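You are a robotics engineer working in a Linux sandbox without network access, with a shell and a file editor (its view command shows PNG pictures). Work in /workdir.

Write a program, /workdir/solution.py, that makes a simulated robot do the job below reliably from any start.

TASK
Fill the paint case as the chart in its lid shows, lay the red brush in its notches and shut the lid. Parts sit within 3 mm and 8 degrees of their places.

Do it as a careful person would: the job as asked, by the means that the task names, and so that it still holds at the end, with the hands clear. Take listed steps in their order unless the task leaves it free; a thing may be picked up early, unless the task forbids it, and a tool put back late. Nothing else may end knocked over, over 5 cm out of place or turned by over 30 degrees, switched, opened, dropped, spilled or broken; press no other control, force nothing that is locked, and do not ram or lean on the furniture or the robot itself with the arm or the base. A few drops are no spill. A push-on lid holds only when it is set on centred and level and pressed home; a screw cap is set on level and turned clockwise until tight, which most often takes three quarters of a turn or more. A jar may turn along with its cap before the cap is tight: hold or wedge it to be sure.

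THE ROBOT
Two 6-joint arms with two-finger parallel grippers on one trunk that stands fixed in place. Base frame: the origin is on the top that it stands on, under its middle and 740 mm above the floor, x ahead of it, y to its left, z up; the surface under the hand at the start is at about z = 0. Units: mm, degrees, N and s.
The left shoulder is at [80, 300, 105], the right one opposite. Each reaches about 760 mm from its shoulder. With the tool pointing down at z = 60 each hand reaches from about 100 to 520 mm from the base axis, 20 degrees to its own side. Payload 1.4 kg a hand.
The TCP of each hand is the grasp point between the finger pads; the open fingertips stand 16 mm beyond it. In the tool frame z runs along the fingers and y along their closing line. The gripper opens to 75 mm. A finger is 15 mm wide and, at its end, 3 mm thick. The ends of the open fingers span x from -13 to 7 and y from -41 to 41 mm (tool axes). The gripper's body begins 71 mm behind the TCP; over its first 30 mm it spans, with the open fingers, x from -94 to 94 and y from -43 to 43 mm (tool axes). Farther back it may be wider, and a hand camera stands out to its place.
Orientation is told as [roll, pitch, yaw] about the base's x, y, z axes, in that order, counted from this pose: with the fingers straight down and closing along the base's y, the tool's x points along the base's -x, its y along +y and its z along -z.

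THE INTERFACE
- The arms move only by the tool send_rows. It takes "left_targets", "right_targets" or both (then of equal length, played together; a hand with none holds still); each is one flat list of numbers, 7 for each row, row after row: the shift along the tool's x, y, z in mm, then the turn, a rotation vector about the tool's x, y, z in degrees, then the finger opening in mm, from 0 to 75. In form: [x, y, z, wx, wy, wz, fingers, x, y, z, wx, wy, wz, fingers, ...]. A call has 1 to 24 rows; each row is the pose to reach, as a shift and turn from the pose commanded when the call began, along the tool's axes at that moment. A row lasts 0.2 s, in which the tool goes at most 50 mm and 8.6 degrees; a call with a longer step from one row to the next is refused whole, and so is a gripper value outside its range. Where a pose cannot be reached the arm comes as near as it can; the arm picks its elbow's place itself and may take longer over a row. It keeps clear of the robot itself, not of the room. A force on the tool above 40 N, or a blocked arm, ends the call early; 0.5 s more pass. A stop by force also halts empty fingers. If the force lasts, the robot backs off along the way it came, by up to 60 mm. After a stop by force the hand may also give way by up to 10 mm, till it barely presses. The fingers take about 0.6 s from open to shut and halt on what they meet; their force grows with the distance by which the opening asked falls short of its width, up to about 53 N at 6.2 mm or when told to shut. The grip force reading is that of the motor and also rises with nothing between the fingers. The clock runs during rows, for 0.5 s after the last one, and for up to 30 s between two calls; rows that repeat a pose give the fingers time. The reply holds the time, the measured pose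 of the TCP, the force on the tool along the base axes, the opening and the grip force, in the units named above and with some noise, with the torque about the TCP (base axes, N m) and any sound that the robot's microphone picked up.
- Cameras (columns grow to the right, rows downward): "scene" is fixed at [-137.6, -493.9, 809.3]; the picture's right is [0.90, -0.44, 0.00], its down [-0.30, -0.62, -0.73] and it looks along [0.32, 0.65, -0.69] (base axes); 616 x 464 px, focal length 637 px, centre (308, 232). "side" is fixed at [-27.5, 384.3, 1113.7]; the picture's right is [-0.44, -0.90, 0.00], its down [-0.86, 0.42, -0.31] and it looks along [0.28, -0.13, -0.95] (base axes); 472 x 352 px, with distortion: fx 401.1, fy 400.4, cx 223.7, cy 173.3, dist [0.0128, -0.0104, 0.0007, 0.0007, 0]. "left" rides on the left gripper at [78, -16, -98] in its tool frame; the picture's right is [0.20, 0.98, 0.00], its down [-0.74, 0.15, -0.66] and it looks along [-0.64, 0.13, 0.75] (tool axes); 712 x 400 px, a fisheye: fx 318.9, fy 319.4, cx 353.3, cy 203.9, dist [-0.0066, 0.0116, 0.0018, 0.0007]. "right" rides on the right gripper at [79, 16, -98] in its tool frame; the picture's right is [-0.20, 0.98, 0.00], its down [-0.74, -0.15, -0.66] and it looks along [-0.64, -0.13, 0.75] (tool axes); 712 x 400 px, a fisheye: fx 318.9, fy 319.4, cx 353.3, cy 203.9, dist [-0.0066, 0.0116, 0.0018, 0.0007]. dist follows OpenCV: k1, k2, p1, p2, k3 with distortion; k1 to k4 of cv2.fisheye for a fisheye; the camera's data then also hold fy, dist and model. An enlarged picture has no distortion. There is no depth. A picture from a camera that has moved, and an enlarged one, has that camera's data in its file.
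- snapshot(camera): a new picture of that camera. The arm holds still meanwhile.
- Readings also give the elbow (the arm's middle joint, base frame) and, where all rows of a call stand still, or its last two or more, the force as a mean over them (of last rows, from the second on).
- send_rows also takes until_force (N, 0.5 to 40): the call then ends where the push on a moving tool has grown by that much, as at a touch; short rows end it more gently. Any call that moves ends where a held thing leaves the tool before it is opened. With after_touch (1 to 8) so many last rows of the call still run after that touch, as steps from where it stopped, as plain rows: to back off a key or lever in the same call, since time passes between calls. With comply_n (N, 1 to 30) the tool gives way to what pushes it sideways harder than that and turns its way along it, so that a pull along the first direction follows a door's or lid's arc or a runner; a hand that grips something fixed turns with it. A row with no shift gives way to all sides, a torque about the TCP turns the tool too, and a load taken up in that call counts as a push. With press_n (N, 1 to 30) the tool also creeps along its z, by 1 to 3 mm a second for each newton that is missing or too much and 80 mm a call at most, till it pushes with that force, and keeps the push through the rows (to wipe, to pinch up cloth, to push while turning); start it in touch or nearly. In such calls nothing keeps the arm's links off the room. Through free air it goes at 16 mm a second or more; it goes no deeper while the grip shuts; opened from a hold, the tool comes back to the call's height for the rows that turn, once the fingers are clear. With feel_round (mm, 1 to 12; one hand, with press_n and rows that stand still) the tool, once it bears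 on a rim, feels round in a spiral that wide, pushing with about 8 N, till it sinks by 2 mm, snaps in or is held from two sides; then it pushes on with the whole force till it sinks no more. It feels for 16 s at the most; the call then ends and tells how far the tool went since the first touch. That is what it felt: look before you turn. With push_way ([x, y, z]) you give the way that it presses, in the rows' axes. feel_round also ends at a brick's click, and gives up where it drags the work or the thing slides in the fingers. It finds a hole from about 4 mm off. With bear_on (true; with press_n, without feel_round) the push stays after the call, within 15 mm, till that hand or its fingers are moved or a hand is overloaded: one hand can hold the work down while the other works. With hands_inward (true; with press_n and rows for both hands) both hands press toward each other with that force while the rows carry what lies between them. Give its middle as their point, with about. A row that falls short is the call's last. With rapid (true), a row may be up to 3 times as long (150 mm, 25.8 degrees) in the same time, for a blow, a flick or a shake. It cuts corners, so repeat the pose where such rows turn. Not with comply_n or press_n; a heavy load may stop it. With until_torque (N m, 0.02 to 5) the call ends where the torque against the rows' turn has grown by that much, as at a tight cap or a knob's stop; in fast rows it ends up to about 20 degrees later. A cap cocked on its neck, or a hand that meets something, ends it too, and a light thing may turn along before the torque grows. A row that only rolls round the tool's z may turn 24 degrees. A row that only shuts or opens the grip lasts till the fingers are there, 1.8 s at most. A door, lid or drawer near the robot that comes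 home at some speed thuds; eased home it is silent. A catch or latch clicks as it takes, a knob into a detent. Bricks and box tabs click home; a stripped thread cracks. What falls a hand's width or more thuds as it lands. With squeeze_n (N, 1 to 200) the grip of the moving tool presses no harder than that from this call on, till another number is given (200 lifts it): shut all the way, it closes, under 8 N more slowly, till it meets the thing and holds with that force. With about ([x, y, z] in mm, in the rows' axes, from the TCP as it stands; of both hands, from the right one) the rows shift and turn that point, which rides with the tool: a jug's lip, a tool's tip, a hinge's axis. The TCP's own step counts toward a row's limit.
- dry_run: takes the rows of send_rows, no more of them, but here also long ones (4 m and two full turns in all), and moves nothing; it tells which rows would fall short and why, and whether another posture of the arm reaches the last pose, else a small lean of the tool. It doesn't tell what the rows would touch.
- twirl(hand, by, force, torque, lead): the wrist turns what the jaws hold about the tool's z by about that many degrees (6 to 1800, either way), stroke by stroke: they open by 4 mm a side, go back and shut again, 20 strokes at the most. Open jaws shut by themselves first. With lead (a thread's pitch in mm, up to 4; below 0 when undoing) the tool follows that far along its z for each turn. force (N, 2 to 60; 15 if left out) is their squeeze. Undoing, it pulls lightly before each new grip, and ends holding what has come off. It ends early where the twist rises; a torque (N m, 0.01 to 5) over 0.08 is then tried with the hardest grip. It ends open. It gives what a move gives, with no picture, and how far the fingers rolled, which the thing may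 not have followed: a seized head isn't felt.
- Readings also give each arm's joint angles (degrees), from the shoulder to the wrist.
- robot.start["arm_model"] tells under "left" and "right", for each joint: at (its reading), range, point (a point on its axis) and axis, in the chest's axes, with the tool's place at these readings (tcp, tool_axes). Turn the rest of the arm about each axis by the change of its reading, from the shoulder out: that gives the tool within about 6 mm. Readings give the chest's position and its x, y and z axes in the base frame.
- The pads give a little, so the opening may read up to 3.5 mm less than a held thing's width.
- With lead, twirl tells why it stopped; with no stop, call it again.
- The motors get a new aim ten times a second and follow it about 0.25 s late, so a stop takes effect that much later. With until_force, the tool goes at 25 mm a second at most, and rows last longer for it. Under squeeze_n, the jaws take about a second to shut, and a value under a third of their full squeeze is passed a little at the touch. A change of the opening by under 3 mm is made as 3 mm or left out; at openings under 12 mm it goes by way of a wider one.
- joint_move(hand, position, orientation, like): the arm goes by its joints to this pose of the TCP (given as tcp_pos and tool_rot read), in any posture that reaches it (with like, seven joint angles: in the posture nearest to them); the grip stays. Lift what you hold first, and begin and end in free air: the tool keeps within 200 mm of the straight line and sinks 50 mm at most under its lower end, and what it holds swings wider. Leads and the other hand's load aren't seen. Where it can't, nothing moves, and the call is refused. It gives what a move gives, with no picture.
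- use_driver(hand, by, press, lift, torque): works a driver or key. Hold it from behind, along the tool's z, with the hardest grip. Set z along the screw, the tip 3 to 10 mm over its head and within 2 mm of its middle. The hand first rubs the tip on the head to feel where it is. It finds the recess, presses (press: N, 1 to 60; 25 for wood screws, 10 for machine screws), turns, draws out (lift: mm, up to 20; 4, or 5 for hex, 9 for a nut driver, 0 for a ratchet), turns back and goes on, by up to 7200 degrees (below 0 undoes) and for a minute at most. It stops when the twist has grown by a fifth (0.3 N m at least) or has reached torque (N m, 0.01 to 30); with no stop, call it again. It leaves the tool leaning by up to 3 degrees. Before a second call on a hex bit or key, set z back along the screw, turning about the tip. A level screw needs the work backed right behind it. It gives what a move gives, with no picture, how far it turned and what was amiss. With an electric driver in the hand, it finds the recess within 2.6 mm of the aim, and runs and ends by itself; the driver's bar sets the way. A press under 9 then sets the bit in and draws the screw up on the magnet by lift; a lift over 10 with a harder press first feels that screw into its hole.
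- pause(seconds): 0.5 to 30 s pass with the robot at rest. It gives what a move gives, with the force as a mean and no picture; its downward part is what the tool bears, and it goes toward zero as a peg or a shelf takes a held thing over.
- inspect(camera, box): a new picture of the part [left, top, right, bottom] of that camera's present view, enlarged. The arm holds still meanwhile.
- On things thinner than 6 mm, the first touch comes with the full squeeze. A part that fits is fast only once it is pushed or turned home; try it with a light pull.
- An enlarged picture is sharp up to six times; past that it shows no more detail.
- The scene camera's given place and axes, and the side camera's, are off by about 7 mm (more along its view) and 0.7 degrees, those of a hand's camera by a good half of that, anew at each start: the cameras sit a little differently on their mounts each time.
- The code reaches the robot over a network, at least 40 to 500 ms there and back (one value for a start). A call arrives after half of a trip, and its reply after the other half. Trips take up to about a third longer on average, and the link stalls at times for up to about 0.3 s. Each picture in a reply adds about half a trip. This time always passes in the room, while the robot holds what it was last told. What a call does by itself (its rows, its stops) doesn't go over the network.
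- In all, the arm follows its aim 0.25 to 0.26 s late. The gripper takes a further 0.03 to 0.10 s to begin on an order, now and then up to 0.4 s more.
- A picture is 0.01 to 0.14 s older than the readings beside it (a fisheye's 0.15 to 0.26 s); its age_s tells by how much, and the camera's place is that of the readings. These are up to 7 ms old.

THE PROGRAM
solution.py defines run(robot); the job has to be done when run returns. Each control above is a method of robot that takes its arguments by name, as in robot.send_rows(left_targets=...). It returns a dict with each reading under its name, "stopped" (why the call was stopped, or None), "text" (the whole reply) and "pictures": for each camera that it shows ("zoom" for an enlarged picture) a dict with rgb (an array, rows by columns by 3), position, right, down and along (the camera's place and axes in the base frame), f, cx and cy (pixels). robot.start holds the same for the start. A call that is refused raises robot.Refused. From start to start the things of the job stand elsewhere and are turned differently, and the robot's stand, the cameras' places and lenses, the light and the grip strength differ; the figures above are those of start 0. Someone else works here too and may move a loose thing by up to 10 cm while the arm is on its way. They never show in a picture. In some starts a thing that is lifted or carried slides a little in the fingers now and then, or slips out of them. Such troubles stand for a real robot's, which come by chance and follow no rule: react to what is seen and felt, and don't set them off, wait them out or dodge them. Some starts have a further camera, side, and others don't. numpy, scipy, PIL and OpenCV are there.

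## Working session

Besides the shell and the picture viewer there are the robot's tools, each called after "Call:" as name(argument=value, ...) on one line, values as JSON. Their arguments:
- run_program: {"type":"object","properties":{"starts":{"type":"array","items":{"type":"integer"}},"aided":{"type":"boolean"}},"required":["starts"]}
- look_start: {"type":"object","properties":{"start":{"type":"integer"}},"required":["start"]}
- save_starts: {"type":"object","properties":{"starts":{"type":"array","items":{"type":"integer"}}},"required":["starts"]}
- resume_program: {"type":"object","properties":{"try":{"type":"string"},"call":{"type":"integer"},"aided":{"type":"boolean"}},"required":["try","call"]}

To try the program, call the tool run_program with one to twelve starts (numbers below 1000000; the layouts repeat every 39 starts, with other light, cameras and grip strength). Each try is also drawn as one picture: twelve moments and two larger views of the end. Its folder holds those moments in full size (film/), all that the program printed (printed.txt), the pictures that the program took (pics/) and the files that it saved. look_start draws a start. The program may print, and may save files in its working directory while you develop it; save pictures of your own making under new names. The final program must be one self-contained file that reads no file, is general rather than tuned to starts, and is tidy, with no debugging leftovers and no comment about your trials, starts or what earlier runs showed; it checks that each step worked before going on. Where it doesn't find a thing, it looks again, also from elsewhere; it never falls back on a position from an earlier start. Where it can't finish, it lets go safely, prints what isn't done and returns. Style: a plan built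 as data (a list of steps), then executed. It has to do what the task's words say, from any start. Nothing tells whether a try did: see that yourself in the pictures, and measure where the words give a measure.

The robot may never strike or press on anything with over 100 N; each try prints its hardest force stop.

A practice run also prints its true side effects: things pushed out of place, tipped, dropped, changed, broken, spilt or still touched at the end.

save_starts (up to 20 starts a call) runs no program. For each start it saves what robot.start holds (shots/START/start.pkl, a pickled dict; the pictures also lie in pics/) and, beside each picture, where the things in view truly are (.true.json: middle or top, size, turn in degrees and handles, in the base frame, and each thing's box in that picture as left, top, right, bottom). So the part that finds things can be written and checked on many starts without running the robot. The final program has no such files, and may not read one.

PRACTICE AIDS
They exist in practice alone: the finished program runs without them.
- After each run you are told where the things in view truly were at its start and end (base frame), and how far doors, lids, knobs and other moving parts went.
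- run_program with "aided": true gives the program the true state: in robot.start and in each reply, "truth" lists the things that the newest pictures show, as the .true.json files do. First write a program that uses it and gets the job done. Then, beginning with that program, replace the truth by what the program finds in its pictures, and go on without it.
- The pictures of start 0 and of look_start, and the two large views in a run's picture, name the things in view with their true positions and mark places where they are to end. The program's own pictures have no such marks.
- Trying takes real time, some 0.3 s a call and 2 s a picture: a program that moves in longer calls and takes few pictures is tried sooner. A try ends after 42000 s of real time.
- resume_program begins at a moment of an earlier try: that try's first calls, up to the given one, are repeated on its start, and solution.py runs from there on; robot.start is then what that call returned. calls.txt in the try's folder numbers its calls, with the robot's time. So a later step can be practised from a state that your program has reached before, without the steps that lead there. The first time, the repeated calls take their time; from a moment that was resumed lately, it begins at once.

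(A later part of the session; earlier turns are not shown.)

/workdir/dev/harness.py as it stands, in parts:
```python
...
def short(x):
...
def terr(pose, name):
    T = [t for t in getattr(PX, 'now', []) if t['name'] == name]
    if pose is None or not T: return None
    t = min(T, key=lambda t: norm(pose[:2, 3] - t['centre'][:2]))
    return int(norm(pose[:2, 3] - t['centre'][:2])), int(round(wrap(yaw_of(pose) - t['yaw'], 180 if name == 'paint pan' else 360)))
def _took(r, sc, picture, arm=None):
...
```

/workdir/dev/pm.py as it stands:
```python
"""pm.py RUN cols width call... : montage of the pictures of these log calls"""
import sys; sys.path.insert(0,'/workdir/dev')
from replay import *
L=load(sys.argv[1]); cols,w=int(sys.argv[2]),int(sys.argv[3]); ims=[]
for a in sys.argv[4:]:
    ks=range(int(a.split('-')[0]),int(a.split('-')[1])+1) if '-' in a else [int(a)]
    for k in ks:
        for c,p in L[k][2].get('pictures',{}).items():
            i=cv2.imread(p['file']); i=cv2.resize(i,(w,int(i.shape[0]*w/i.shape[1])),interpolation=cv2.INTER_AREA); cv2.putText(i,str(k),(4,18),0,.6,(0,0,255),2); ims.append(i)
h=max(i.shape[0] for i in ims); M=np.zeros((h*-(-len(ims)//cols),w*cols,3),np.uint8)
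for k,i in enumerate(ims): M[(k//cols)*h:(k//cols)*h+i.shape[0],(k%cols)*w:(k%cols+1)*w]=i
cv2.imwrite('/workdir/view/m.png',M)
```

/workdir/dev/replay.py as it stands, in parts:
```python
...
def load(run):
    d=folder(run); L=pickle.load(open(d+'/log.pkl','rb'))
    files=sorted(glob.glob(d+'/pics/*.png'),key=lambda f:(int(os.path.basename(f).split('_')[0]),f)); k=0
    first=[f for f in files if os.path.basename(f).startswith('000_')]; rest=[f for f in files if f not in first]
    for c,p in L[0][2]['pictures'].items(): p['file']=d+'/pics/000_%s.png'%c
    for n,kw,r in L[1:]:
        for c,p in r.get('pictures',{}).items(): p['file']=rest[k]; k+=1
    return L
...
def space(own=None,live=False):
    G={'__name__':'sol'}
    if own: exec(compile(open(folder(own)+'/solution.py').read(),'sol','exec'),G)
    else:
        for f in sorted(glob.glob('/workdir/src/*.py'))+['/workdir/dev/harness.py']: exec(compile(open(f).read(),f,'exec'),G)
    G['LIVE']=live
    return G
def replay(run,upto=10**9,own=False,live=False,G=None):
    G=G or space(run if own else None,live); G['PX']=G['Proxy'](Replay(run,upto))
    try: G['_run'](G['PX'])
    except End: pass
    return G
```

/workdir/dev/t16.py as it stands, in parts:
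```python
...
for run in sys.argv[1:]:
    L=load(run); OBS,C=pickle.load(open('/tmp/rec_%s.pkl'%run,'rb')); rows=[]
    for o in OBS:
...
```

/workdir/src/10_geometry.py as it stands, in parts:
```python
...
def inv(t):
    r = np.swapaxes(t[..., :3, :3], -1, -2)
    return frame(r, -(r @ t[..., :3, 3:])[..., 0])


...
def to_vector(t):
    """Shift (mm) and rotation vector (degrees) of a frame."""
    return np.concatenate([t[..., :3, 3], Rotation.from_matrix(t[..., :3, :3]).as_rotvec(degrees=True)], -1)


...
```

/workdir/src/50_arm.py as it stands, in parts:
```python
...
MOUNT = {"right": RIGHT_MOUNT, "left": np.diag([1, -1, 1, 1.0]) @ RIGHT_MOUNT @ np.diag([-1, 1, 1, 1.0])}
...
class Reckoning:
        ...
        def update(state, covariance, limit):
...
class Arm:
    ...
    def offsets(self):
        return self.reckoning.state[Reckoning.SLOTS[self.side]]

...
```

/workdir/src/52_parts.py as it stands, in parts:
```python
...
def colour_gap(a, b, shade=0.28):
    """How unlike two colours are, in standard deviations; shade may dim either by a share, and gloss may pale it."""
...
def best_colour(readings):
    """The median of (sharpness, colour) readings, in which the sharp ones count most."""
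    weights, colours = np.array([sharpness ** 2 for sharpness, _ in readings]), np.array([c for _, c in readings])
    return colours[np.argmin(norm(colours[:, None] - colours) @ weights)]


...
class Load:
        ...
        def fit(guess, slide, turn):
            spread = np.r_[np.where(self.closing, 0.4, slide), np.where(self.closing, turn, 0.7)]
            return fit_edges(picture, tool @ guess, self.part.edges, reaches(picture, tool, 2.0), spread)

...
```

```bash
cd /workdir && f(){ awk -F'[][ ]' -v A=$2 -v B=$3 '{k=$2+0} (k>=A&&k<=B)' runs/022_start$1/dbg.txt | cut -c1-175; }; f 63 0 182
```

```text
[0 p0 t0] attempt note what the first pictures show
[0 p0 t0]  pic fixed case ('1.00', (6, 0)) pans 4 as 0 chart 0 brush (1, 0) 
[0 p0 t0]  pic fixed case ('1.00', (8, 0)) pans 4 as 4 chart 12 brush (1, 0) 
[0 p0 t0]  pic left case ('0.75', (13, 1)) pans 6 as 5 chart 12 brush (1, 0) [-0.  -0.2 -0.2 -1.2  2.9  0. ]
[0 p0 t0]  pic right case None pans 6 as 5 chart 12 brush (1, 0) [0. 0. 0. 0. 0. 0.]
[0 p0 t0] attempt raise the hands
[2 p0 t10]  scan_fixed
[3 p1 t10]   pic fixed case ('1.00', (6, 0)) pans 7 as 6 chart 12 brush (1, 0) 
[4 p2 t10]   pic fixed case None pans 9 as 8 chart 12 brush (1, 0) 
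[5 p3 t10]   pic fixed case ('0.72', (6, 0)) pans 10 as 9 chart 12 brush (1, 0) 
[6 p4 t10]   pic fixed case ('0.70', (5, 0)) pans 10 as 9 chart 12 brush (1, 0) 
[7 p5 t10]   pic fixed case ('0.82', (4, 0)) pans 10 as 9 chart 12 brush (1, 0) 
[8 p6 t10]   pic fixed case ('0.79', (6, 0)) pans 10 as 9 chart 12 brush (1, 0) 
[9 p7 t10]   pic fixed case ('0.75', (6, 0)) pans 10 as 9 chart 12 brush (1, 0) 
[10 p8 t10]   pic fixed case ('1.00', (7, 0)) pans 10 as 9 chart 12 brush (1, 0) 
[11 p9 t10]   pic fixed case None pans 10 as 9 chart 12 brush (1, 0) 
[12 p10 t10]   pic fixed case None pans 11 as 10 chart 12 brush (1, 0) 
[13 p11 t10]   pic fixed case None pans 11 as 10 chart 12 brush (1, 0) 
[14 p12 t10]   pic fixed case None pans 12 as 11 chart 12 brush (1, 0) 
[15 p13 t10]   pic fixed case None pans 12 as 11 chart 12 brush (1, 0) 
[16 p14 t10]   pic fixed case None pans 12 as 11 chart 12 brush (1, 0) 
[16 p14 t10] attempt let both hands sight the case
[16 p14 t10]  view 4 [right]
[18 p15 t30]   pic right case ('0.84', (7, 0)) pans 13 as 12 chart 12 brush (1, 0) [ 2.1 -0.1 -0.3 -2.5 -2.1 -2.2]
[18 p15 t30]   = True
[18 p15 t30] attempt find the pans and the brush 
[18 p15 t30] attempt see how much room there is
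[18 p15 t30]  look_round [  +18] 5
[18 p15 t30]   view 8
[20 p16 t35]    pic left case None pans 13 as 12 chart 12 brush (1, 0) [-0.9 -0.1 -0.3 -1.2  2.8  0.4]
[20 p16 t35]    = True
[20 p16 t35]   view 8 = False
[20 p16 t35] attempt fetch out pans from behind the lid 
[20 p16 t35] attempt fill well 1 of the back row
[20 p16 t35]  move_aside pan(330 -124 0 y85 t0) = Move(55.2 right w36 (-5 -0 24 y180 t20) ->(210 -61 0 y134 t0))
[20 p16 t35]  pick pan(330 -124 0 y85 t0) Move(55.2 right w36 (-5 -0 24 y180 t20) ->(210 -61 0 y134 t0))
[20 p16 t35]   travel left (225 395 130 y-150 t10) 
[21 p16 t41]   travel right (330 -129 84 y-95 t20) 52.0
[23 p17 t44]    pic right case None pans 13 as 12 chart 12 brush (1, 0) [ 2.1 -0.1 -0.3 -2.5 -2.1 -2.2]
[25 p18 t47]   pic right case None pans 13 as 12 chart 12 brush (1, 0) [ 2.1 -0.1 -0.3 -2.5 -2.1 -2.2]
[26 p19 t47]   colour [0.97 0.68 0.06] [0.96 0.67 0.06] 3.409446868440494
[28 p20 t51]   colour [0.82 0.57 0.01] [0.97 0.68 0.06] 4.263632780519519
[28 p20 t51]   close [-1.2 -2.  -0.   0.1  0.2  0. ] [ 0.9  0.3 -0.9 -2.7 -0.7 -4.6]
[31 p20 t56]  set_down right (210 -61 0 y134 t0)
[31 p20 t56]   travel right (214 -65 59 y-46 t20) 
[37 p21 t66]   let_go right 50.9 
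[40 p22 t69]   pic right case None pans 13 as 11 chart 12 brush (1, 0) [ 0.9  0.3 -0.9 -2.7 -0.7 -4.6]
[40 p22 t69]  clear_behind_lid
[40 p22 t69]   best_hold [pan(341 35 0 y161 t0)] = Fork(left 104 -1   30.0) (4s cpu)
[40 p22 t69]   take_lid Fork(left 104 -1   30.0)
[40 p22 t69]    travel right (247 -267 130 y-170 t10) 
[41 p22 t79]    travel left (251 57 194 y161 t15) 75.0 True
[43 p23 t82]     pic left case ('0.79', (12, 1)) pans 13 as 11 chart 12 brush (1, 0) [-0.3 -0.1 -0.3 -1.4  2.9 -0. ]
[45 p24 t85]    pic left case ('0.75', (13, 1)) pans 13 as 11 chart 12 brush (1, 0) [-0.2 -0.1 -0.3 -1.4  3.   0.1]
[48 p24 t92]    turn_lid Fork(left 104 -1   30.0) 95.0 
[51 p24 t99]    lid width 18.5
[51 p24 t99]    turn_lid Fork(left 104 -1   30.0) 30.0 
[55 p24 t107]   view
[57 p25 t111]    pic right case None pans 13 as 11 chart 12 brush (16, 0) [ 1.2  0.6 -1.2 -2.8 -0.8 -3.9]
[57 p25 t111]    = True
[57 p25 t111]   steady right 
[57 p25 t111]   travel right (247 -267 130 y-170 t10) 
[58 p25 t116]   leave_lid_open Fork(left 104 -1   30.0)
[58 p25 t116]    turn_lid Fork(left 104 -1   30.0) 112.0 
[65 p26 t130]    pic left case ('0.75', (12, 1)) pans 13 as 11 chart 12 brush (16, 0) [-0.2 -0.2 -0.2 -1.4  3.   0.2]
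[65 p26 t130]  clear_behind_lid
[65 p26 t130]   best_hold [pan(346 40 0 y162 t0)] = Fork(left 104 -1   30.0) (4s cpu)
[65 p26 t130]   take_lid Fork(left 104 -1   30.0)
[65 p26 t130]    travel left (255 60 194 y162 t15) 75.0 True 
[67 p27 t139]    pic left case ('0.75', (12, 1)) pans 13 as 11 chart 12 brush (16, 0) [-0.2 -0.2 -0.1 -1.5  3.1  0.2]
[70 p27 t146]    turn_lid Fork(left 104 -1   30.0) 95.0 
[73 p27 t152]    lid width 18.7
[73 p27 t152]    turn_lid Fork(left 104 -1   30.0) 30.0 
[77 p27 t161]   view
[79 p28 t163]    pic right case None pans 13 as 11 chart 12 brush (16, 0) [ 1.2  0.6 -1.3 -2.8 -0.9 -3.8]
[79 p28 t163]    = True
[79 p28 t163]   steady right 
[79 p28 t163]   travel right (247 -267 130 y-170 t10) 
[80 p28 t167]   leave_lid_open Fork(left 104 -1   30.0)
[80 p28 t167]    turn_lid Fork(left 104 -1   30.0) 112.0 
[87 p29 t180]    pic left case ('0.75', (13, 1)) pans 13 as 11 chart 12 brush (16, 0) [-0.2 -0.2 -0.  -1.5  3.1  0.2]
[87 p29 t180]  clear_behind_lid
[87 p29 t180]   best_hold [pan(346 40 0 y162 t0)] = Fork(left 104 -1   30.0) (3s cpu)
[87 p29 t180]   take_lid Fork(left 104 -1   30.0)
[87 p29 t180]    travel left (255 60 194 y162 t15) 75.0 True 
[89 p30 t189]    pic left case ('0.75', (13, 1)) pans 13 as 11 chart 12 brush (16, 0) [-0.2 -0.2  0.  -1.6  3.1  0.2]
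[92 p30 t196]    turn_lid Fork(left 104 -1   30.0) 95.0 
[95 p30 t202]    lid width 18.7
[95 p30 t202]    turn_lid Fork(left 104 -1   30.0) 30.0 
[99 p30 t211]   view
[101 p31 t215]    pic right case None pans 13 as 11 chart 12 brush (16, 0) [ 1.3  0.7 -1.3 -2.8 -0.9 -3.8]
[101 p31 t215]    = True
[101 p31 t215]   steady right 
[101 p31 t215]   travel right (247 -267 130 y-170 t10) 
[102 p31 t219]   leave_lid_open Fork(left 104 -1   30.0)
[102 p31 t219]    turn_lid Fork(left 104 -1   30.0) 112.0 
[109 p32 t232]    pic left case ('0.75', (15, 1)) pans 13 as 11 chart 12 brush (16, 0) [-0.3 -0.3  0.1 -1.6  3.1  0.3]
[109 p32 t232]  steady left 
[109 p32 t232]  steady right 
[109 p32 t232] attempt fill well 1 of the back row
[109 p32 t232]  look_again
[109 p32 t232]   scan_fixed
[110 p33 t232]    pic fixed case ('1.00', (7, 0)) pans 13 as 11 chart 12 brush (16, 0) 
[111 p34 t232]    pic fixed case ('0.72', (6, 0)) pans 13 as 11 chart 12 brush (16, 0) 
[112 p35 t232]    pic fixed case ('0.76', (6, 0)) pans 13 as 11 chart 12 brush (16, 0) 
[113 p36 t232]    pic fixed case None pans 13 as 11 chart 12 brush (16, 0) 
[114 p37 t232]    pic fixed case ('0.81', (5, 0)) pans 13 as 11 chart 12 brush (16, 0) 
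[115 p38 t232]    pic fixed case ('1.00', (7, 0)) pans 13 as 11 chart 12 brush (16, 0) 
[116 p39 t232]    pic fixed case None pans 13 as 11 chart 12 brush (16, 0) 
[117 p40 t232]    pic fixed case None pans 13 as 11 chart 12 brush (16, 0) 
[118 p41 t232]    pic fixed case None pans 13 as 11 chart 12 brush (16, 0) 
[119 p42 t232]    pic fixed case None pans 13 as 11 chart 12 brush (16, 0) 
[120 p43 t232]    pic fixed case None pans 13 as 11 chart 12 brush (16, 0) 
[121 p44 t232]    pic fixed case ('1.00', (1, 0)) pans 13 as 11 chart 12 brush (16, 0) 
[121 p44 t232]   view
[124 p45 t255]    pic left case None pans 13 as 11 chart 12 brush (16, 0) [-0.3 -0.3  0.1 -1.6  3.1  0.3]
[124 p45 t255]    = True
[124 p45 t255]   view
[126 p46 t262]    pic left case ('0.80', (14, 1)) pans 13 as 11 chart 12 brush (16, 0) [-0.5 -0.1 -0.1 -1.6  3.5  0.1]
[126 p46 t262]    = True
[126 p46 t262]   view
[128 p47 t266]    pic left case None pans 13 as 11 chart 12 brush (16, 0) [-0.5 -0.1 -0.1 -1.6  3.5  0.1]
[128 p47 t266]    = True
[128 p47 t266]   view
[130 p48 t271]    pic left case None pans 13 as 11 chart 12 brush (100, -156) [-0.5 -0.1 -0.1 -1.6  3.5  0.1]
[130 p48 t271]    = True
[130 p48 t271]   view
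[132 p49 t278]    pic left case None pans 13 as 11 chart 12 brush (100, -156) [-0.5 -0.1 -0.1 -1.6  3.5  0.1]
[132 p49 t278]    = True
[132 p49 t278]   view
[134 p50 t281]    pic left case None pans 13 as 11 chart 12 brush (100, -156) [-0.5 -0.1 -0.1 -1.6  3.5  0.1]
[134 p50 t281]    = True
[134 p50 t281]   view
[136 p51 t284]    pic left case None pans 13 as 12 chart 12 brush (100, -156) [-0.5 -0.1 -0.1 -1.6  3.5  0.1]
[136 p51 t284]    = True
[136 p51 t284]  pick pan(208 -62 0 y134 t0) Move(21.5 left w36 (3 -0 24 y-0 t10) ->(474 96 6 y162 t0))
[136 p51 t284]   travel left (206 -59 84 y134 t10) 52.0
[138 p52 t288]    pic left case ('0.77', (12, 1)) pans 13 as 12 chart 12 brush (100, -156) [-0.5 -0.  -0.1 -1.6  3.5 -0. ]
[140 p53 t292]   pic left case None pans 13 as 11 chart 12 brush (100, -156) [-0.5 -0.  -0.1 -1.6  3.5 -0. ]
[140 p53 t292]   !! Moved the pan was not where it had been
[140 p53 t292]  steady left 
[140 p53 t292]  steady right 
[140 p53 t292] attempt fill well 1 of the back row
[140 p53 t292]  look_again
[140 p53 t292]   scan_fixed
[141 p54 t292]    pic fixed case ('1.00', (7, 0)) pans 13 as 11 chart 12 brush (1, 0) 
[142 p55 t292]    pic fixed case ('0.73', (6, 0)) pans 13 as 11 chart 12 brush (1, 0) 
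[143 p56 t292]    pic fixed case ('0.82', (4, 0)) pans 14 as 11 chart 12 brush (1, 0) 
[144 p57 t292]    pic fixed case ('0.80', (6, 0)) pans 14 as 11 chart 12 brush (1, 0) 
[145 p58 t292]    pic fixed case ('0.76', (6, 0)) pans 14 as 11 chart 12 brush (1, 0) 
[146 p59 t292]    pic fixed case ('1.00', (9, 0)) pans 14 as 11 chart 12 brush (1, 0) 
[147 p60 t292]    pic fixed case None pans 14 as 11 chart 12 brush (1, 0) 
[148 p61 t292]    pic fixed case None pans 14 as 11 chart 12 brush (1, 0) 
[149 p62 t292]    pic fixed case None pans 14 as 11 chart 12 brush (1, 0) 
[150 p63 t292]    pic fixed case None pans 14 as 11 chart 12 brush (1, 0) 
[151 p64 t292]    pic fixed case None pans 14 as 11 chart 12 brush (1, 0) 
[151 p64 t292]   view
[153 p65 t307]    pic left case ('0.83', (14, 1)) pans 13 as 11 chart 12 brush (1, 0) [-0.5  0.  -0.1 -1.6  3.5  0.1]
[153 p65 t307]    = True
[153 p65 t307]   view
[155 p66 t314]    pic left case None pans 13 as 11 chart 12 brush (1, 0) [-0.5  0.  -0.1 -1.6  3.5  0.1]
[155 p66 t314]    = True
[155 p66 t314]   view
[157 p67 t319]    pic left case ('0.80', (13, 1)) pans 13 as 11 chart 12 brush (1, 0) [-0.4  0.  -0.2 -1.7  3.6  0.1]
[157 p67 t319]    = True
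[157 p67 t319]   view
[159 p68 t323]    pic left case ('0.83', (14, 1)) pans 13 as 12 chart 12 brush (1, 0) [-0.4  0.2 -0.2 -1.6  3.6  0.3]
[159 p68 t323]    = True
[159 p68 t323]  pick pan(208 -62 0 y134 t0) Move(21.5 left w36 (3 -0 24 y-0 t10) ->(476 94 6 y162 t0))
[159 p68 t323]   travel left (206 -59 84 y134 t10) 52.0
[161 p69 t327]    pic left case ('0.77', (14, 1)) pans 13 as 12 chart 12 brush (1, 0) [-0.4  0.2 -0.1 -1.6  3.7  0.3]
[163 p70 t331]   pic left case None pans 13 as 11 chart 12 brush (1, 0) [-0.4  0.2 -0.1 -1.6  3.7  0.3]
[163 p70 t331]   !! Moved the pan was not where it had been
[163 p70 t331]  steady left 
[163 p70 t331]  steady right 
[163 p70 t331] attempt fill well 1 of the back row
[163 p70 t331]  look_again
[163 p70 t331]   scan_fixed
[164 p71 t331]    pic fixed case ('1.00', (7, 0)) pans 13 as 11 chart 12 brush (1, 0) 
[165 p72 t331]    pic fixed case ('0.73', (6, 0)) pans 13 as 11 chart 12 brush (1, 0) 
[166 p73 t331]    pic fixed case ('0.82', (5, 0)) pans 14 as 11 chart 12 brush (1, 0) 
[167 p74 t331]    pic fixed case ('0.79', (6, 0)) pans 14 as 11 chart 12 brush (1, 0) 
[168 p75 t331]    pic fixed case ('0.76', (6, 0)) pans 14 as 11 chart 12 brush (1, 0) 
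[169 p76 t331]    pic fixed case ('1.00', (9, 0)) pans 14 as 12 chart 12 brush (1, 0) 
[169 p76 t331]  pick pan(208 -62 0 y134 t0) Move(21.6 left w36 (3 -0 24 y-0 t10) ->(454 86 6 y161 t0))
[169 p76 t331]   travel left (206 -59 84 y134 t10) 52.0 
[171 p77 t342]   pic left case None pans 14 as 12 chart 12 brush (1, 0) [-0.4  0.2 -0.1 -1.6  3.7  0.3]
[173 p78 t345]   colour [0.94 0.69 0.04] [0.82 0.57 0.01] 4.035347969561102
[173 p78 t345]   close [ 1.3 -0.4  0.6  0.4 -1.  -0.8] [-0.4  0.3 -0.1 -1.8  3.8  0.3]
[176 p78 t350]  seat_pan left 0
[176 p78 t350]   travel left (452 87 61 y161 t10) True
[179 p79 t361]    pic left case ('0.75', (15, 1)) pans 14 as 12 chart 12 brush (1, 0) [-0.5  0.2 -0.2 -1.8  3.8  0.2]
[179 p79 t361]    !! Moved the case was not where it had been
[179 p79 t361]  steady left 
[179 p79 t361]  steady right 
[179 p79 t361] attempt fill well 1 of the back row
[179 p79 t361]  seat_pan left 0
[179 p79 t361]   travel left (473 95 61 y162 t10) True 
[181 p80 t365]   pic left case ('0.81', (14, 1)) pans 14 as 12 chart 12 brush (1, 0) [-0.4  0.1 -0.1 -1.7  3.7  0.2]
[182 p81 t365]   gaps [ 2.2 -0.2] h 29.0 pan [-1.5 -0.5 29.2  0.4  0.2 -0.7] held [ 1.1  0.1 22.7] 
```

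```bash
cd /workdir/dev && cat > rec.py <<'E'
"""rec.py RUN: replay own solution; record the hand pictures' contexts -> /tmp/rec_RUN.pkl"""
import sys; sys.path.insert(0,'/workdir/dev')
from replay import *
run=sys.argv[1]; G=space(run); OBS=[]; CTX={}
A=G['Arm']; ll=A.learn
def learn(arm,picture,fit,*a,**k):
    OBS.append(dict(k=G['PX']._r.k,side=arm.side,read=arm.read.copy(),in_tool=G['inv'](arm.tool)@fit.pose,cov=fit.covariance,share=fit.share,found=fit.found,caller=sys._getframe(1).f_code.co_name,is_case=k['is_case'],offsets=arm.offsets.copy(),mount=arm.mount,truth=getattr(G['PX'],'now',None)))
    return ll(arm,picture,fit,*a,**k)
A.learn=learn
ad=A.adopt
def adopt(arm,data):
    p=ad(arm,data); R=G.get('RIG')
    if R is not None:
        sc=R.scene
        CTX[G['PX']._r.k]=dict(side=arm.side,tool=arm.tool,mount=arm.mount,known=arm.mount_known,width=arm.width,gain=p.gain,slack=p.slack,skew=p.skew,held=None if arm.load is None else arm.load.held.copy(),gripped=None if arm.load is None else arm.load.gripped.copy(),case=sc.case,filled=list(sc.filled),lid=sc.lid,brush=sc.brush and sc.brush.pose,pans=[q.pose for q in sc.pans],colours=[q.colour for q in sc.pans],truth=getattr(G['PX'],'now',None))
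    return p
A.adopt=adopt
replay(run,int(sys.argv[2]) if len(sys.argv)>2 else 10**9,G=G); pickle.dump((OBS,CTX),open('/tmp/rec_%s.pkl'%run,'wb'))
E
export OMP_NUM_THREADS=1; (python rec.py 22_63 420 > /tmp/r1.txt 2>&1 &) ; (sh -c 'python rec.py 22_39; python rec.py 22_42' > /tmp/r2.txt 2>&1 &); python pm.py 22_63 3 660 40 43 45 138 140 163
```

```text
(no output)
```

View /workdir/view/m.png

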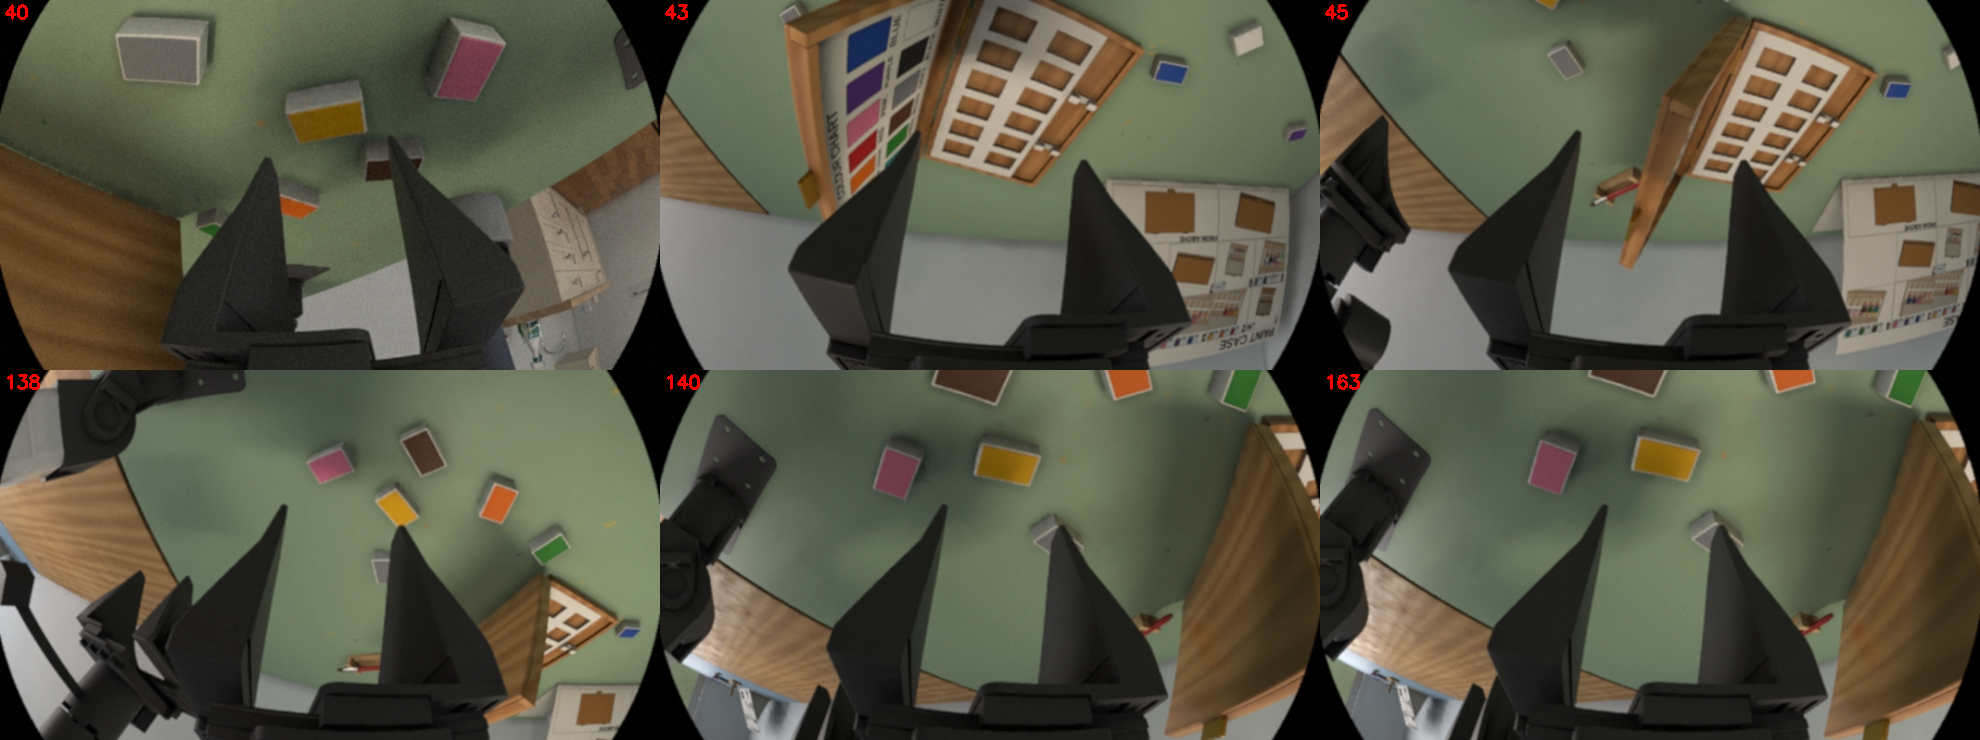

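```bash
cd /workdir/dev && cat > t20.py <<'E'
from replay import *
G=replay(sys.argv[1],int(sys.argv[2]),own=True); globals().update({k:v for k,v in G.items() if not k.startswith('__')}); sc=RIG.scene
np.set_printoptions(precision=2,suppress=True,linewidth=200)
chart=np.array([best_colour(s) for s in sc.swatches])
for k,s in enumerate(sc.swatches): print(k,chart[k],' '.join('%.1f%s'%r for r in s[:4]))
for p in sc.pans:
    g=colour_gap(chart,p.colour,0.15 if p.seen_closely else .28); print(short(p.pose),round(p.doubt),p.colour,g.argmin(),np.sort(g)[:2],terr(p.pose,'paint pan'),' '.join('%.1f%s'%r for r in p.readings[-4:]))
print({s:(a.mount_known,to_vector(inv(MOUNT[s])@a.mount)) for s,a in RIG.arms.items()})
E
OMP_NUM_THREADS=1 python t20.py 22_63 45; cat /tmp/r1.txt /tmp/r2.txt
```

```text
0 [1.   0.78 0.23] 0.3[1.   0.78 0.23] 0.3[1.01 0.78 0.21]
1 [0.89 0.49 0.19] 0.3[0.89 0.49 0.19] 0.3[0.89 0.49 0.2 ]
2 [0.79 0.16 0.15] 0.3[0.68 0.18 0.15] 0.3[0.69 0.2  0.17] 1.0[0.79 0.16 0.15]
3 [0.95 0.47 0.59] 0.3[0.94 0.57 0.63] 0.3[0.95 0.56 0.63] 1.0[0.95 0.47 0.59]
4 [0.38 0.21 0.51] 0.3[0.39 0.23 0.47] 0.3[0.39 0.24 0.47] 1.0[0.38 0.21 0.51]
5 [0.16 0.31 0.68] 0.3[0.18 0.3  0.54] 0.3[0.19 0.29 0.55] 1.0[0.16 0.31 0.68]
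6 [0.13 0.55 0.56] 0.3[0.25 0.54 0.55] 1.2[0.13 0.55 0.56] 0.3[0.27 0.54 0.55]
7 [0.2  0.51 0.16] 0.3[0.29 0.52 0.21] 1.2[0.2  0.51 0.16] 0.3[0.3  0.52 0.22]
8 [0.39 0.24 0.15] 0.3[0.39 0.24 0.15] 0.3[0.39 0.24 0.15]
9 [0.6  0.55 0.53] 0.3[0.6  0.55 0.53] 0.3[0.6  0.55 0.54]
10 [0.19 0.17 0.16] 0.3[0.17 0.14 0.12] 0.3[0.19 0.16 0.13] 1.0[0.19 0.17 0.16]
11 [0.97 0.89 0.85] 0.3[1.08 0.99 0.95] 0.3[1.08 0.99 0.97] 1.0[0.97 0.89 0.85]
(290 -63 0 y106 t0) 10 [0.53 0.5  0.49] 9 [0.78 2.27] (12, 2) 1.5[0.45 0.44 0.46] 1.5[0.54 0.52 0.5 ] 2.3[0.53 0.5  0.49] 0.9[0.57 0.55 0.54]
(175 -122 0 y29 t0) 10 [0.93 0.46 0.62] 3 [1.03 7.25] (13, 1) 0.9[0.95 0.46 0.58] 0.8[0.96 0.47 0.58] 1.4[0.95 0.45 0.58] 2.2[0.93 0.46 0.62]
(180 25 0 y81 t0) 17 [0.98 0.42 0.1 ] 1 [2.62 5.39] (5, -1) 1.0[0.98 0.43 0.12] 0.9[0.99 0.43 0.12] 1.1[1.06 0.45 0.08] 1.0[1.01 0.44 0.09]
(136 -45 0 y124 t0) 19 [0.37 0.22 0.14] 8 [0.33 4.31] (4, 0) 1.1[0.36 0.22 0.14] 0.9[0.37 0.23 0.15] 0.9[0.38 0.24 0.16] 0.8[0.37 0.22 0.14]
(358 579 0 y25 t0) 26 [0.36 0.2  0.51] 4 [0.59 7.79] (3, 0) 1.0[0.36 0.19 0.52] 1.1[0.37 0.2  0.5 ] 0.9[0.36 0.21 0.5 ] 0.6[0.34 0.2  0.49]
(375 243 0 y72 t0) 18 [0.85 0.61 0.43] 8 [2.97 5.68] (82, 69) 1.4[0.85 0.61 0.43]
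(208 -62 0 y134 t0) 6 [0.82 0.57 0.01] 0 [3.68 6.15] (11, 2) 1.8[0.96 0.67 0.06] 3.4[0.97 0.68 0.06] 4.3[0.82 0.57 0.01] 2.1[ 0.76  0.54 -0.01]
(127 388 0 y27 t0) 24 [0.14 0.14 0.14] 10 [1.12 4.18] (6, 0) 1.1[0.14 0.14 0.14] 1.2[0.14 0.13 0.13] 1.0[0.18 0.17 0.17] 0.9[0.18 0.17 0.17]
(212 94 0 y53 t0) 26 [0.21 0.51 0.17] 7 [0.24 8.62] (0, -1) 1.2[0.21 0.51 0.17]
(327 312 0 y3 t0) 17 [0.15 0.28 0.59] 5 [0.68 9.26] (6, 0) 1.3[0.15 0.28 0.58] 0.7[0.14 0.27 0.6 ] 0.9[0.16 0.28 0.6 ] 0.8[0.15 0.28 0.59]
(275 596 0 y94 t0) 25 [0.72 0.15 0.14] 2 [0.3  6.87] (6, 1) 0.9[0.72 0.15 0.14]
(99 494 0 y169 t0) 24 [0.14 0.51 0.51] 6 [0.77 9.47] (7, 0) 0.9[0.14 0.51 0.51]
(267 382 0 y41 t0) 28 [0.85 0.84 0.8 ] 11 [1.24 1.63] (5, 0) 0.6[0.85 0.84 0.8 ]
{'left': (True, array([-6.72,  0.62,  3.56, -0.15, -0.06,  0.21])), 'right': (True, array([-1.33, -0.73,  9.46, -0.04,  0.16,  0.01]))}
```

```bash
cd /workdir && f(){ awk -F'[][ ]' -v A=$2 -v B=$3 '{k=$2+0} (k>=A&&k<=B)' runs/022_start$1/dbg.txt | cut -c1-175; }; f 63 219 226; echo ..; f 63 256 262; echo ..; f 63 364 400 | grep -v 'pic fixed'; cd dev; python pm.py 22_63 3 660 130 224 261 $(python - <<'E'
from replay import *
L=load('22_63'); print(*[k for k in range(370,400) if L[k][2].get('pictures') and L[k][1].get('camera') in('left','right')][:3])
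E
)
```

```text
[219 p95 t440]   confirm_seat left pan(438 106 6 y161 t1) 1
[220 p96 t440]    lodged 0 [-0.  -0.3 -1.1  0.  -1.9  0.3]
[220 p96 t440]    lodged 1 [ 0.3 -0.2 -0.5 -0.2 -2.2  0.1]
[220 p96 t440] attempt fill well 3 of the back row
[220 p96 t440]  pick pan(277 597 0 y93 t0) Move(22.8 left w36 (-1 -0 23 y180 t0) ->(406 117 6 y-19 t0))
[220 p96 t440]   travel left (277 596 83 y-87 t0) 52.0 
[222 p97 t446]   pic left case None pans 12 as 10 chart 12 brush (1, 0) [-0.2 -0.1  0.1 -1.7  3.3  0.3]
[224 p98 t449]   !! Moved the pan was not where it had been
[224 p98 t449]  steady left
[226 p99 t451]   pic left case None pans 11 as 9 chart 12 brush (1, 0) [-0.2 -0.1  0.1 -1.7  3.3  0.3]
[226 p99 t451]  steady right 
[226 p99 t451] attempt fill well 3 of the back row
[226 p99 t451]  look_again
[226 p99 t451]   scan_fixed
..
[258 p113 t508]   pic left case None pans 11 as 9 chart 12 brush (1, 0) [-0.2 -0.1  0.2 -1.7  3.3  0.3]
[259 p114 t508]   colour [0.79 0.38 0.49] [0.88 0.44 0.58] 3.5207621627395222
[261 p115 t513]   !! Moved the pan was not where it had been
[261 p115 t513]  steady left
..
[364 p156 t699]   confirm_seat left pan(489 148 7 y161 t1) 6
[365 p157 t699]    lodged 0 [-0.1  0.  -1.2  0.4 -1.4 -0.1]
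[365 p157 t699]    lodged 1 [-0.5  0.1 -0.8  0.4  0.  -0.1]
[365 p157 t699]    lodged 6 [ 0.2 -0.2 -0.3  0.3 -1.8 -0.3]
[365 p157 t699] attempt fill well 2 of the front row
[365 p157 t699]  move_aside pan(227 102 0 y55 t0) = Move(45.4 left w36 (-6 -0 23 y-26 t32) ->(228 244 0 y-98 t0)) (3s cpu)
[365 p157 t699]  pick pan(227 102 0 y55 t0) Move(45.4 left w36 (-6 -0 23 y-26 t32) ->(228 244 0 y-98 t0))
[365 p157 t699]   travel left (224 98 58 y29 t32) 54.0
[367 p158 t712]    pic left case None pans 6 as 5 chart 12 brush (1, 0) [-0.2 -0.3  0.3 -1.6  3.2  0.4]
[369 p159 t714]   pic left case None pans 6 as 5 chart 12 brush (1, 0) [-0.2 -0.3  0.3 -1.6  3.2  0.4]
[371 p160 t717]   colour [0.24 0.48 0.19] [0.23 0.52 0.19] 4.019233019581504
[371 p160 t717]   close [-0.2  1.5  1.3  0.5  3.7 -0.3] [-0.2 -0.3  0.4 -1.7  3.1  0.5]
[374 p160 t722]  set_down left (228 244 0 y-98 t0)
[374 p160 t722]   travel left (229 252 54 y-99 t32)
[376 p160 t738]    !! Setback the pan left the left hand
[376 p160 t738]  steady left 
[376 p160 t738]  steady right 
[376 p160 t738] attempt fill well 2 of the front row
[376 p160 t738]  look_again
[376 p160 t738]   scan_fixed
[388 p172 t738]   view
[390 p173 t752]    pic left case ('0.85', (12, 0)) pans 5 as 4 chart 12 brush (1, 0) [-0.2 -0.3  0.5 -1.8  2.9  0.6]
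[390 p173 t752]    = True
[390 p173 t752]   view
[392 p174 t759]    pic left case None pans 5 as 4 chart 12 brush (1, 0) [-0.2 -0.3  0.5 -1.8  2.9  0.6]
[392 p174 t759]    = True
[392 p174 t759]   view
[394 p175 t762]    pic left case None pans 5 as 4 chart 12 brush (1, 0) [-0.2 -0.3  0.5 -1.8  2.9  0.6]
[394 p175 t762]    = True
[394 p175 t762]   view
[396 p176 t765]    pic left case None pans 5 as 4 chart 12 brush (1, 0) [-0.2 -0.3  0.5 -1.8  2.9  0.6]
[396 p176 t765]    = True
[396 p176 t765]   view
[398 p177 t770]    pic left case None pans 5 as 4 chart 12 brush (1, 0) [-0.2 -0.3  0.5 -1.8  2.9  0.6]
[398 p177 t770]    = True
[398 p177 t770]   view
[400 p178 t774]    pic left case None pans 5 as 4 chart 12 brush (1, 0) [-0.2 -0.3  0.5 -1.8  2.9  0.6]
[400 p178 t774]    = True
[400 p178 t774]   view
```

View /workdir/view/m.png

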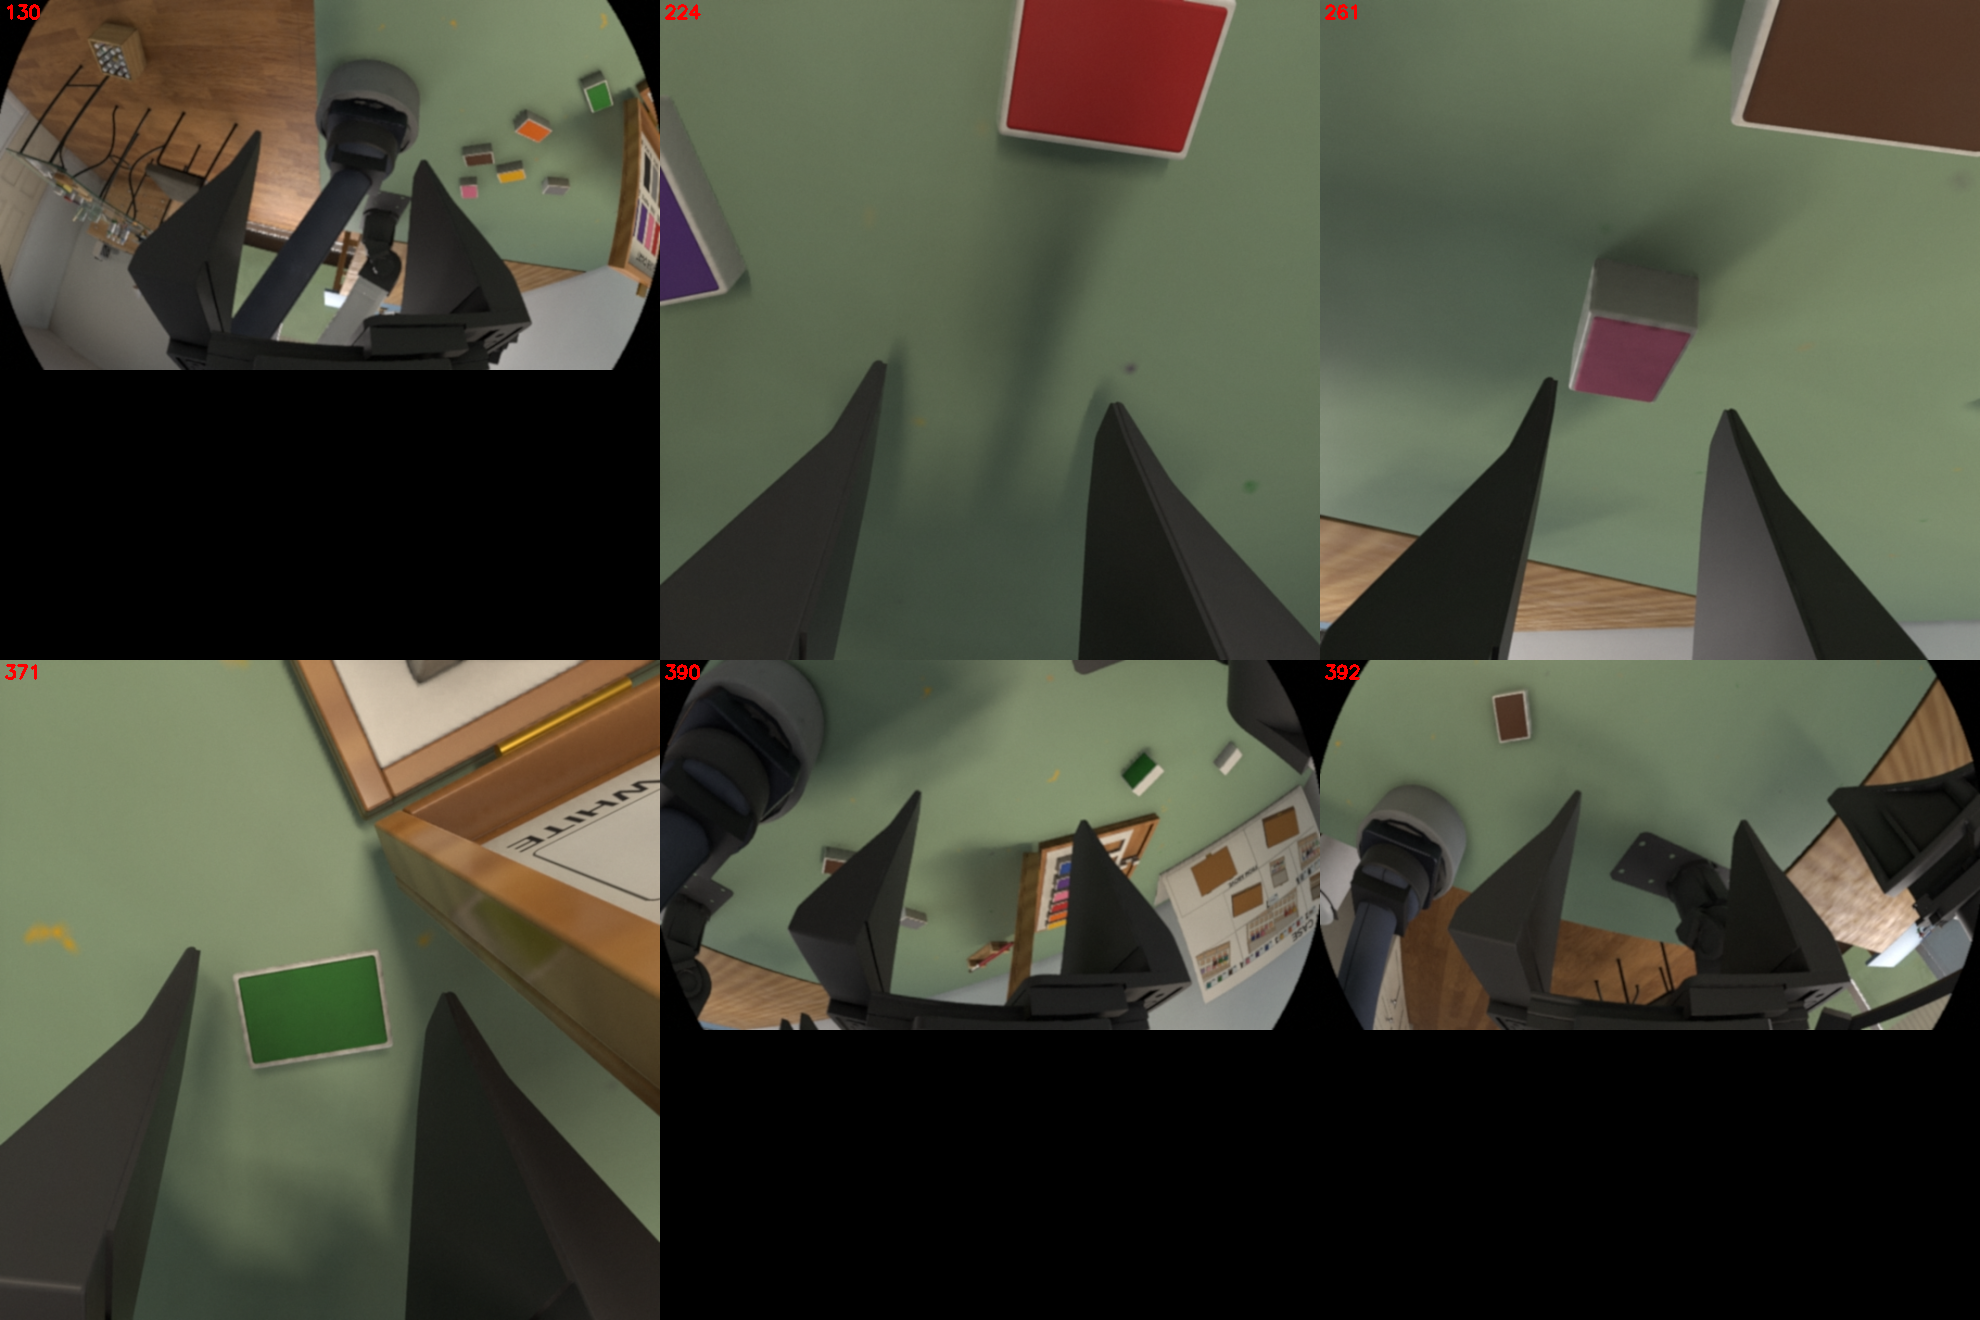

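```bash
cd /workdir/dev && python - <<'E'
from replay import *
import numpy as np
L=load('22_63')
for k in range(371,378):
    n,kw,r=L[k]
    print(k,n,len(kw.get('left_targets',[]))//7,r.get('clock'),r.get('left_tcp_pos'),r.get('left_tool_rot'),r.get('left_width'),r.get('left_grip_force'),r.get('stopped'),r.get('text','')[:200])
for k in (222,224,258,259,261):
    print(k,[(t['centre'],t['yaw']) for t in L[k][2].get('truth',[]) if t['name']=='paint pan'][:8])
print([t for t in L[390][2]['truth'] if t['name']=='paint pan' and t['centre'][2]>9 and t['centre'][2]<13])
E
cd ..; f(){ awk -F'[][ ]' -v A=$2 -v B=$3 '{k=$2+0} (k>=A&&k<=B)' runs/022_start$1/dbg.txt | cut -c1-175; }; f 63 252 258; cat /tmp/r1.txt /tmp/r2.txt; ls /tmp/rec_22*
```

```text
371 inspect 0 None None None None None None 
372 send_rows 6 719.8 [209.0, 102.2, 22.0] [-13.5, 23.9, -149.9] 54.2 0.0 None 
373 send_rows 2 721.4 [207.9, 101.6, 21.2] [-13.4, 23.7, -149.9] 41.0 30.0 None 
374 send_rows 4 722.9 [209.3, 99.8, 44.8] [-13.3, 23.7, -149.7] 41.0 29.8 None 
375 send_rows 24 732.9 [194.4, 224.6, 89.1] [-3.4, 13.2, -79.9] 41.0 30.5 None 
376 send_rows 24 738.4 [217.6, 238.3, 76.1] [-2.9, 28.6, 14.1] 35.6 2.2 None 
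377 snapshot 0 None None None None None None 
222 [([463.0, 86.0, 14.0], 161.0), ([431.0, 98.0, 14.0], 161.0), ([281.0, 594.0, 8.0], 93.0), ([161.0, -124.0, 8.0], -152.0), ([360.0, 576.0, 8.0], -155.0), ([323.0, 307.0, 8.0], 3.0), ([106.0, 492.0, 8.0], -11.0), ([212.0, 95.0, 8.0], -126.0)]
224 [([463.0, 86.0, 14.0], 161.0), ([431.0, 98.0, 14.0], 161.0), ([276.0, 529.0, 8.0], 97.0), ([161.0, -124.0, 8.0], -152.0), ([360.0, 576.0, 8.0], -155.0), ([323.0, 307.0, 8.0], 3.0), ([106.0, 492.0, 8.0], -11.0), ([212.0, 95.0, 8.0], -126.0)]
258 [([463.0, 86.0, 14.0], 161.0), ([431.0, 98.0, 14.0], 161.0), ([397.0, 109.0, 14.0], -20.0), ([161.0, -124.0, 8.0], -152.0), ([360.0, 576.0, 8.0], -155.0), ([323.0, 307.0, 8.0], 3.0), ([106.0, 492.0, 8.0], -11.0), ([212.0, 95.0, 8.0], -126.0)]
259 [([463.0, 86.0, 14.0], 161.0), ([431.0, 98.0, 14.0], 161.0), ([397.0, 109.0, 14.0], -20.0), ([161.0, -124.0, 8.0], -152.0), ([360.0, 576.0, 8.0], -155.0), ([323.0, 307.0, 8.0], 3.0), ([106.0, 492.0, 8.0], -11.0), ([212.0, 95.0, 8.0], -126.0)]
261 [([463.0, 86.0, 14.0], 161.0), ([431.0, 98.0, 14.0], 161.0), ([397.0, 109.0, 14.0], -20.0), ([161.0, -124.0, 8.0], -152.0), ([360.0, 576.0, 8.0], -155.0), ([323.0, 307.0, 8.0], 3.0), ([106.0, 492.0, 8.0], -11.0), ([212.0, 95.0, 8.0], -126.0)]
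[{'name': 'paint pan', 'centre': [209.0, 241.0, 12.0], 'size': [24.0, 36.0, 15.0], 'yaw': 32.0, 'tilt': 90, 'foot_top_z': [0.0, 24.0]}]
[252 p111 t494]   gaps [-0.   0.3] h -5.1 pan [ 0.5 -0.2 -4.6  1.3  0.5 -0.1] held [-1.3  0.1 21.8] sunk
[252 p111 t494]   let_go left 48.0 
[254 p111 t498]   confirm_seat left pan(405 117 6 y161 t1) 2
[255 p112 t498]    lodged 1 [ 0.8  0.3  0.9  1.9 -1.2  0.2]
[255 p112 t498]    lodged 2 [ 0.5  0.1 -0.8  0.1 -2.  -0.6]
[255 p112 t498] attempt fill well 4 of the back row
[255 p112 t498]  pick pan(175 -121 0 y28 t0) Move(15.1 left w24 (0 7 24 y90 t30) ->(373 128 6 y-18 t0))
[255 p112 t498]   travel left (171 -115 84 y118 t30) 40.0 
[258 p113 t508]   pic left case None pans 11 as 9 chart 12 brush (1, 0) [-0.2 -0.1  0.2 -1.7  3.3  0.3]ls: cannot access '/tmp/rec_22*': No such file or directory
```

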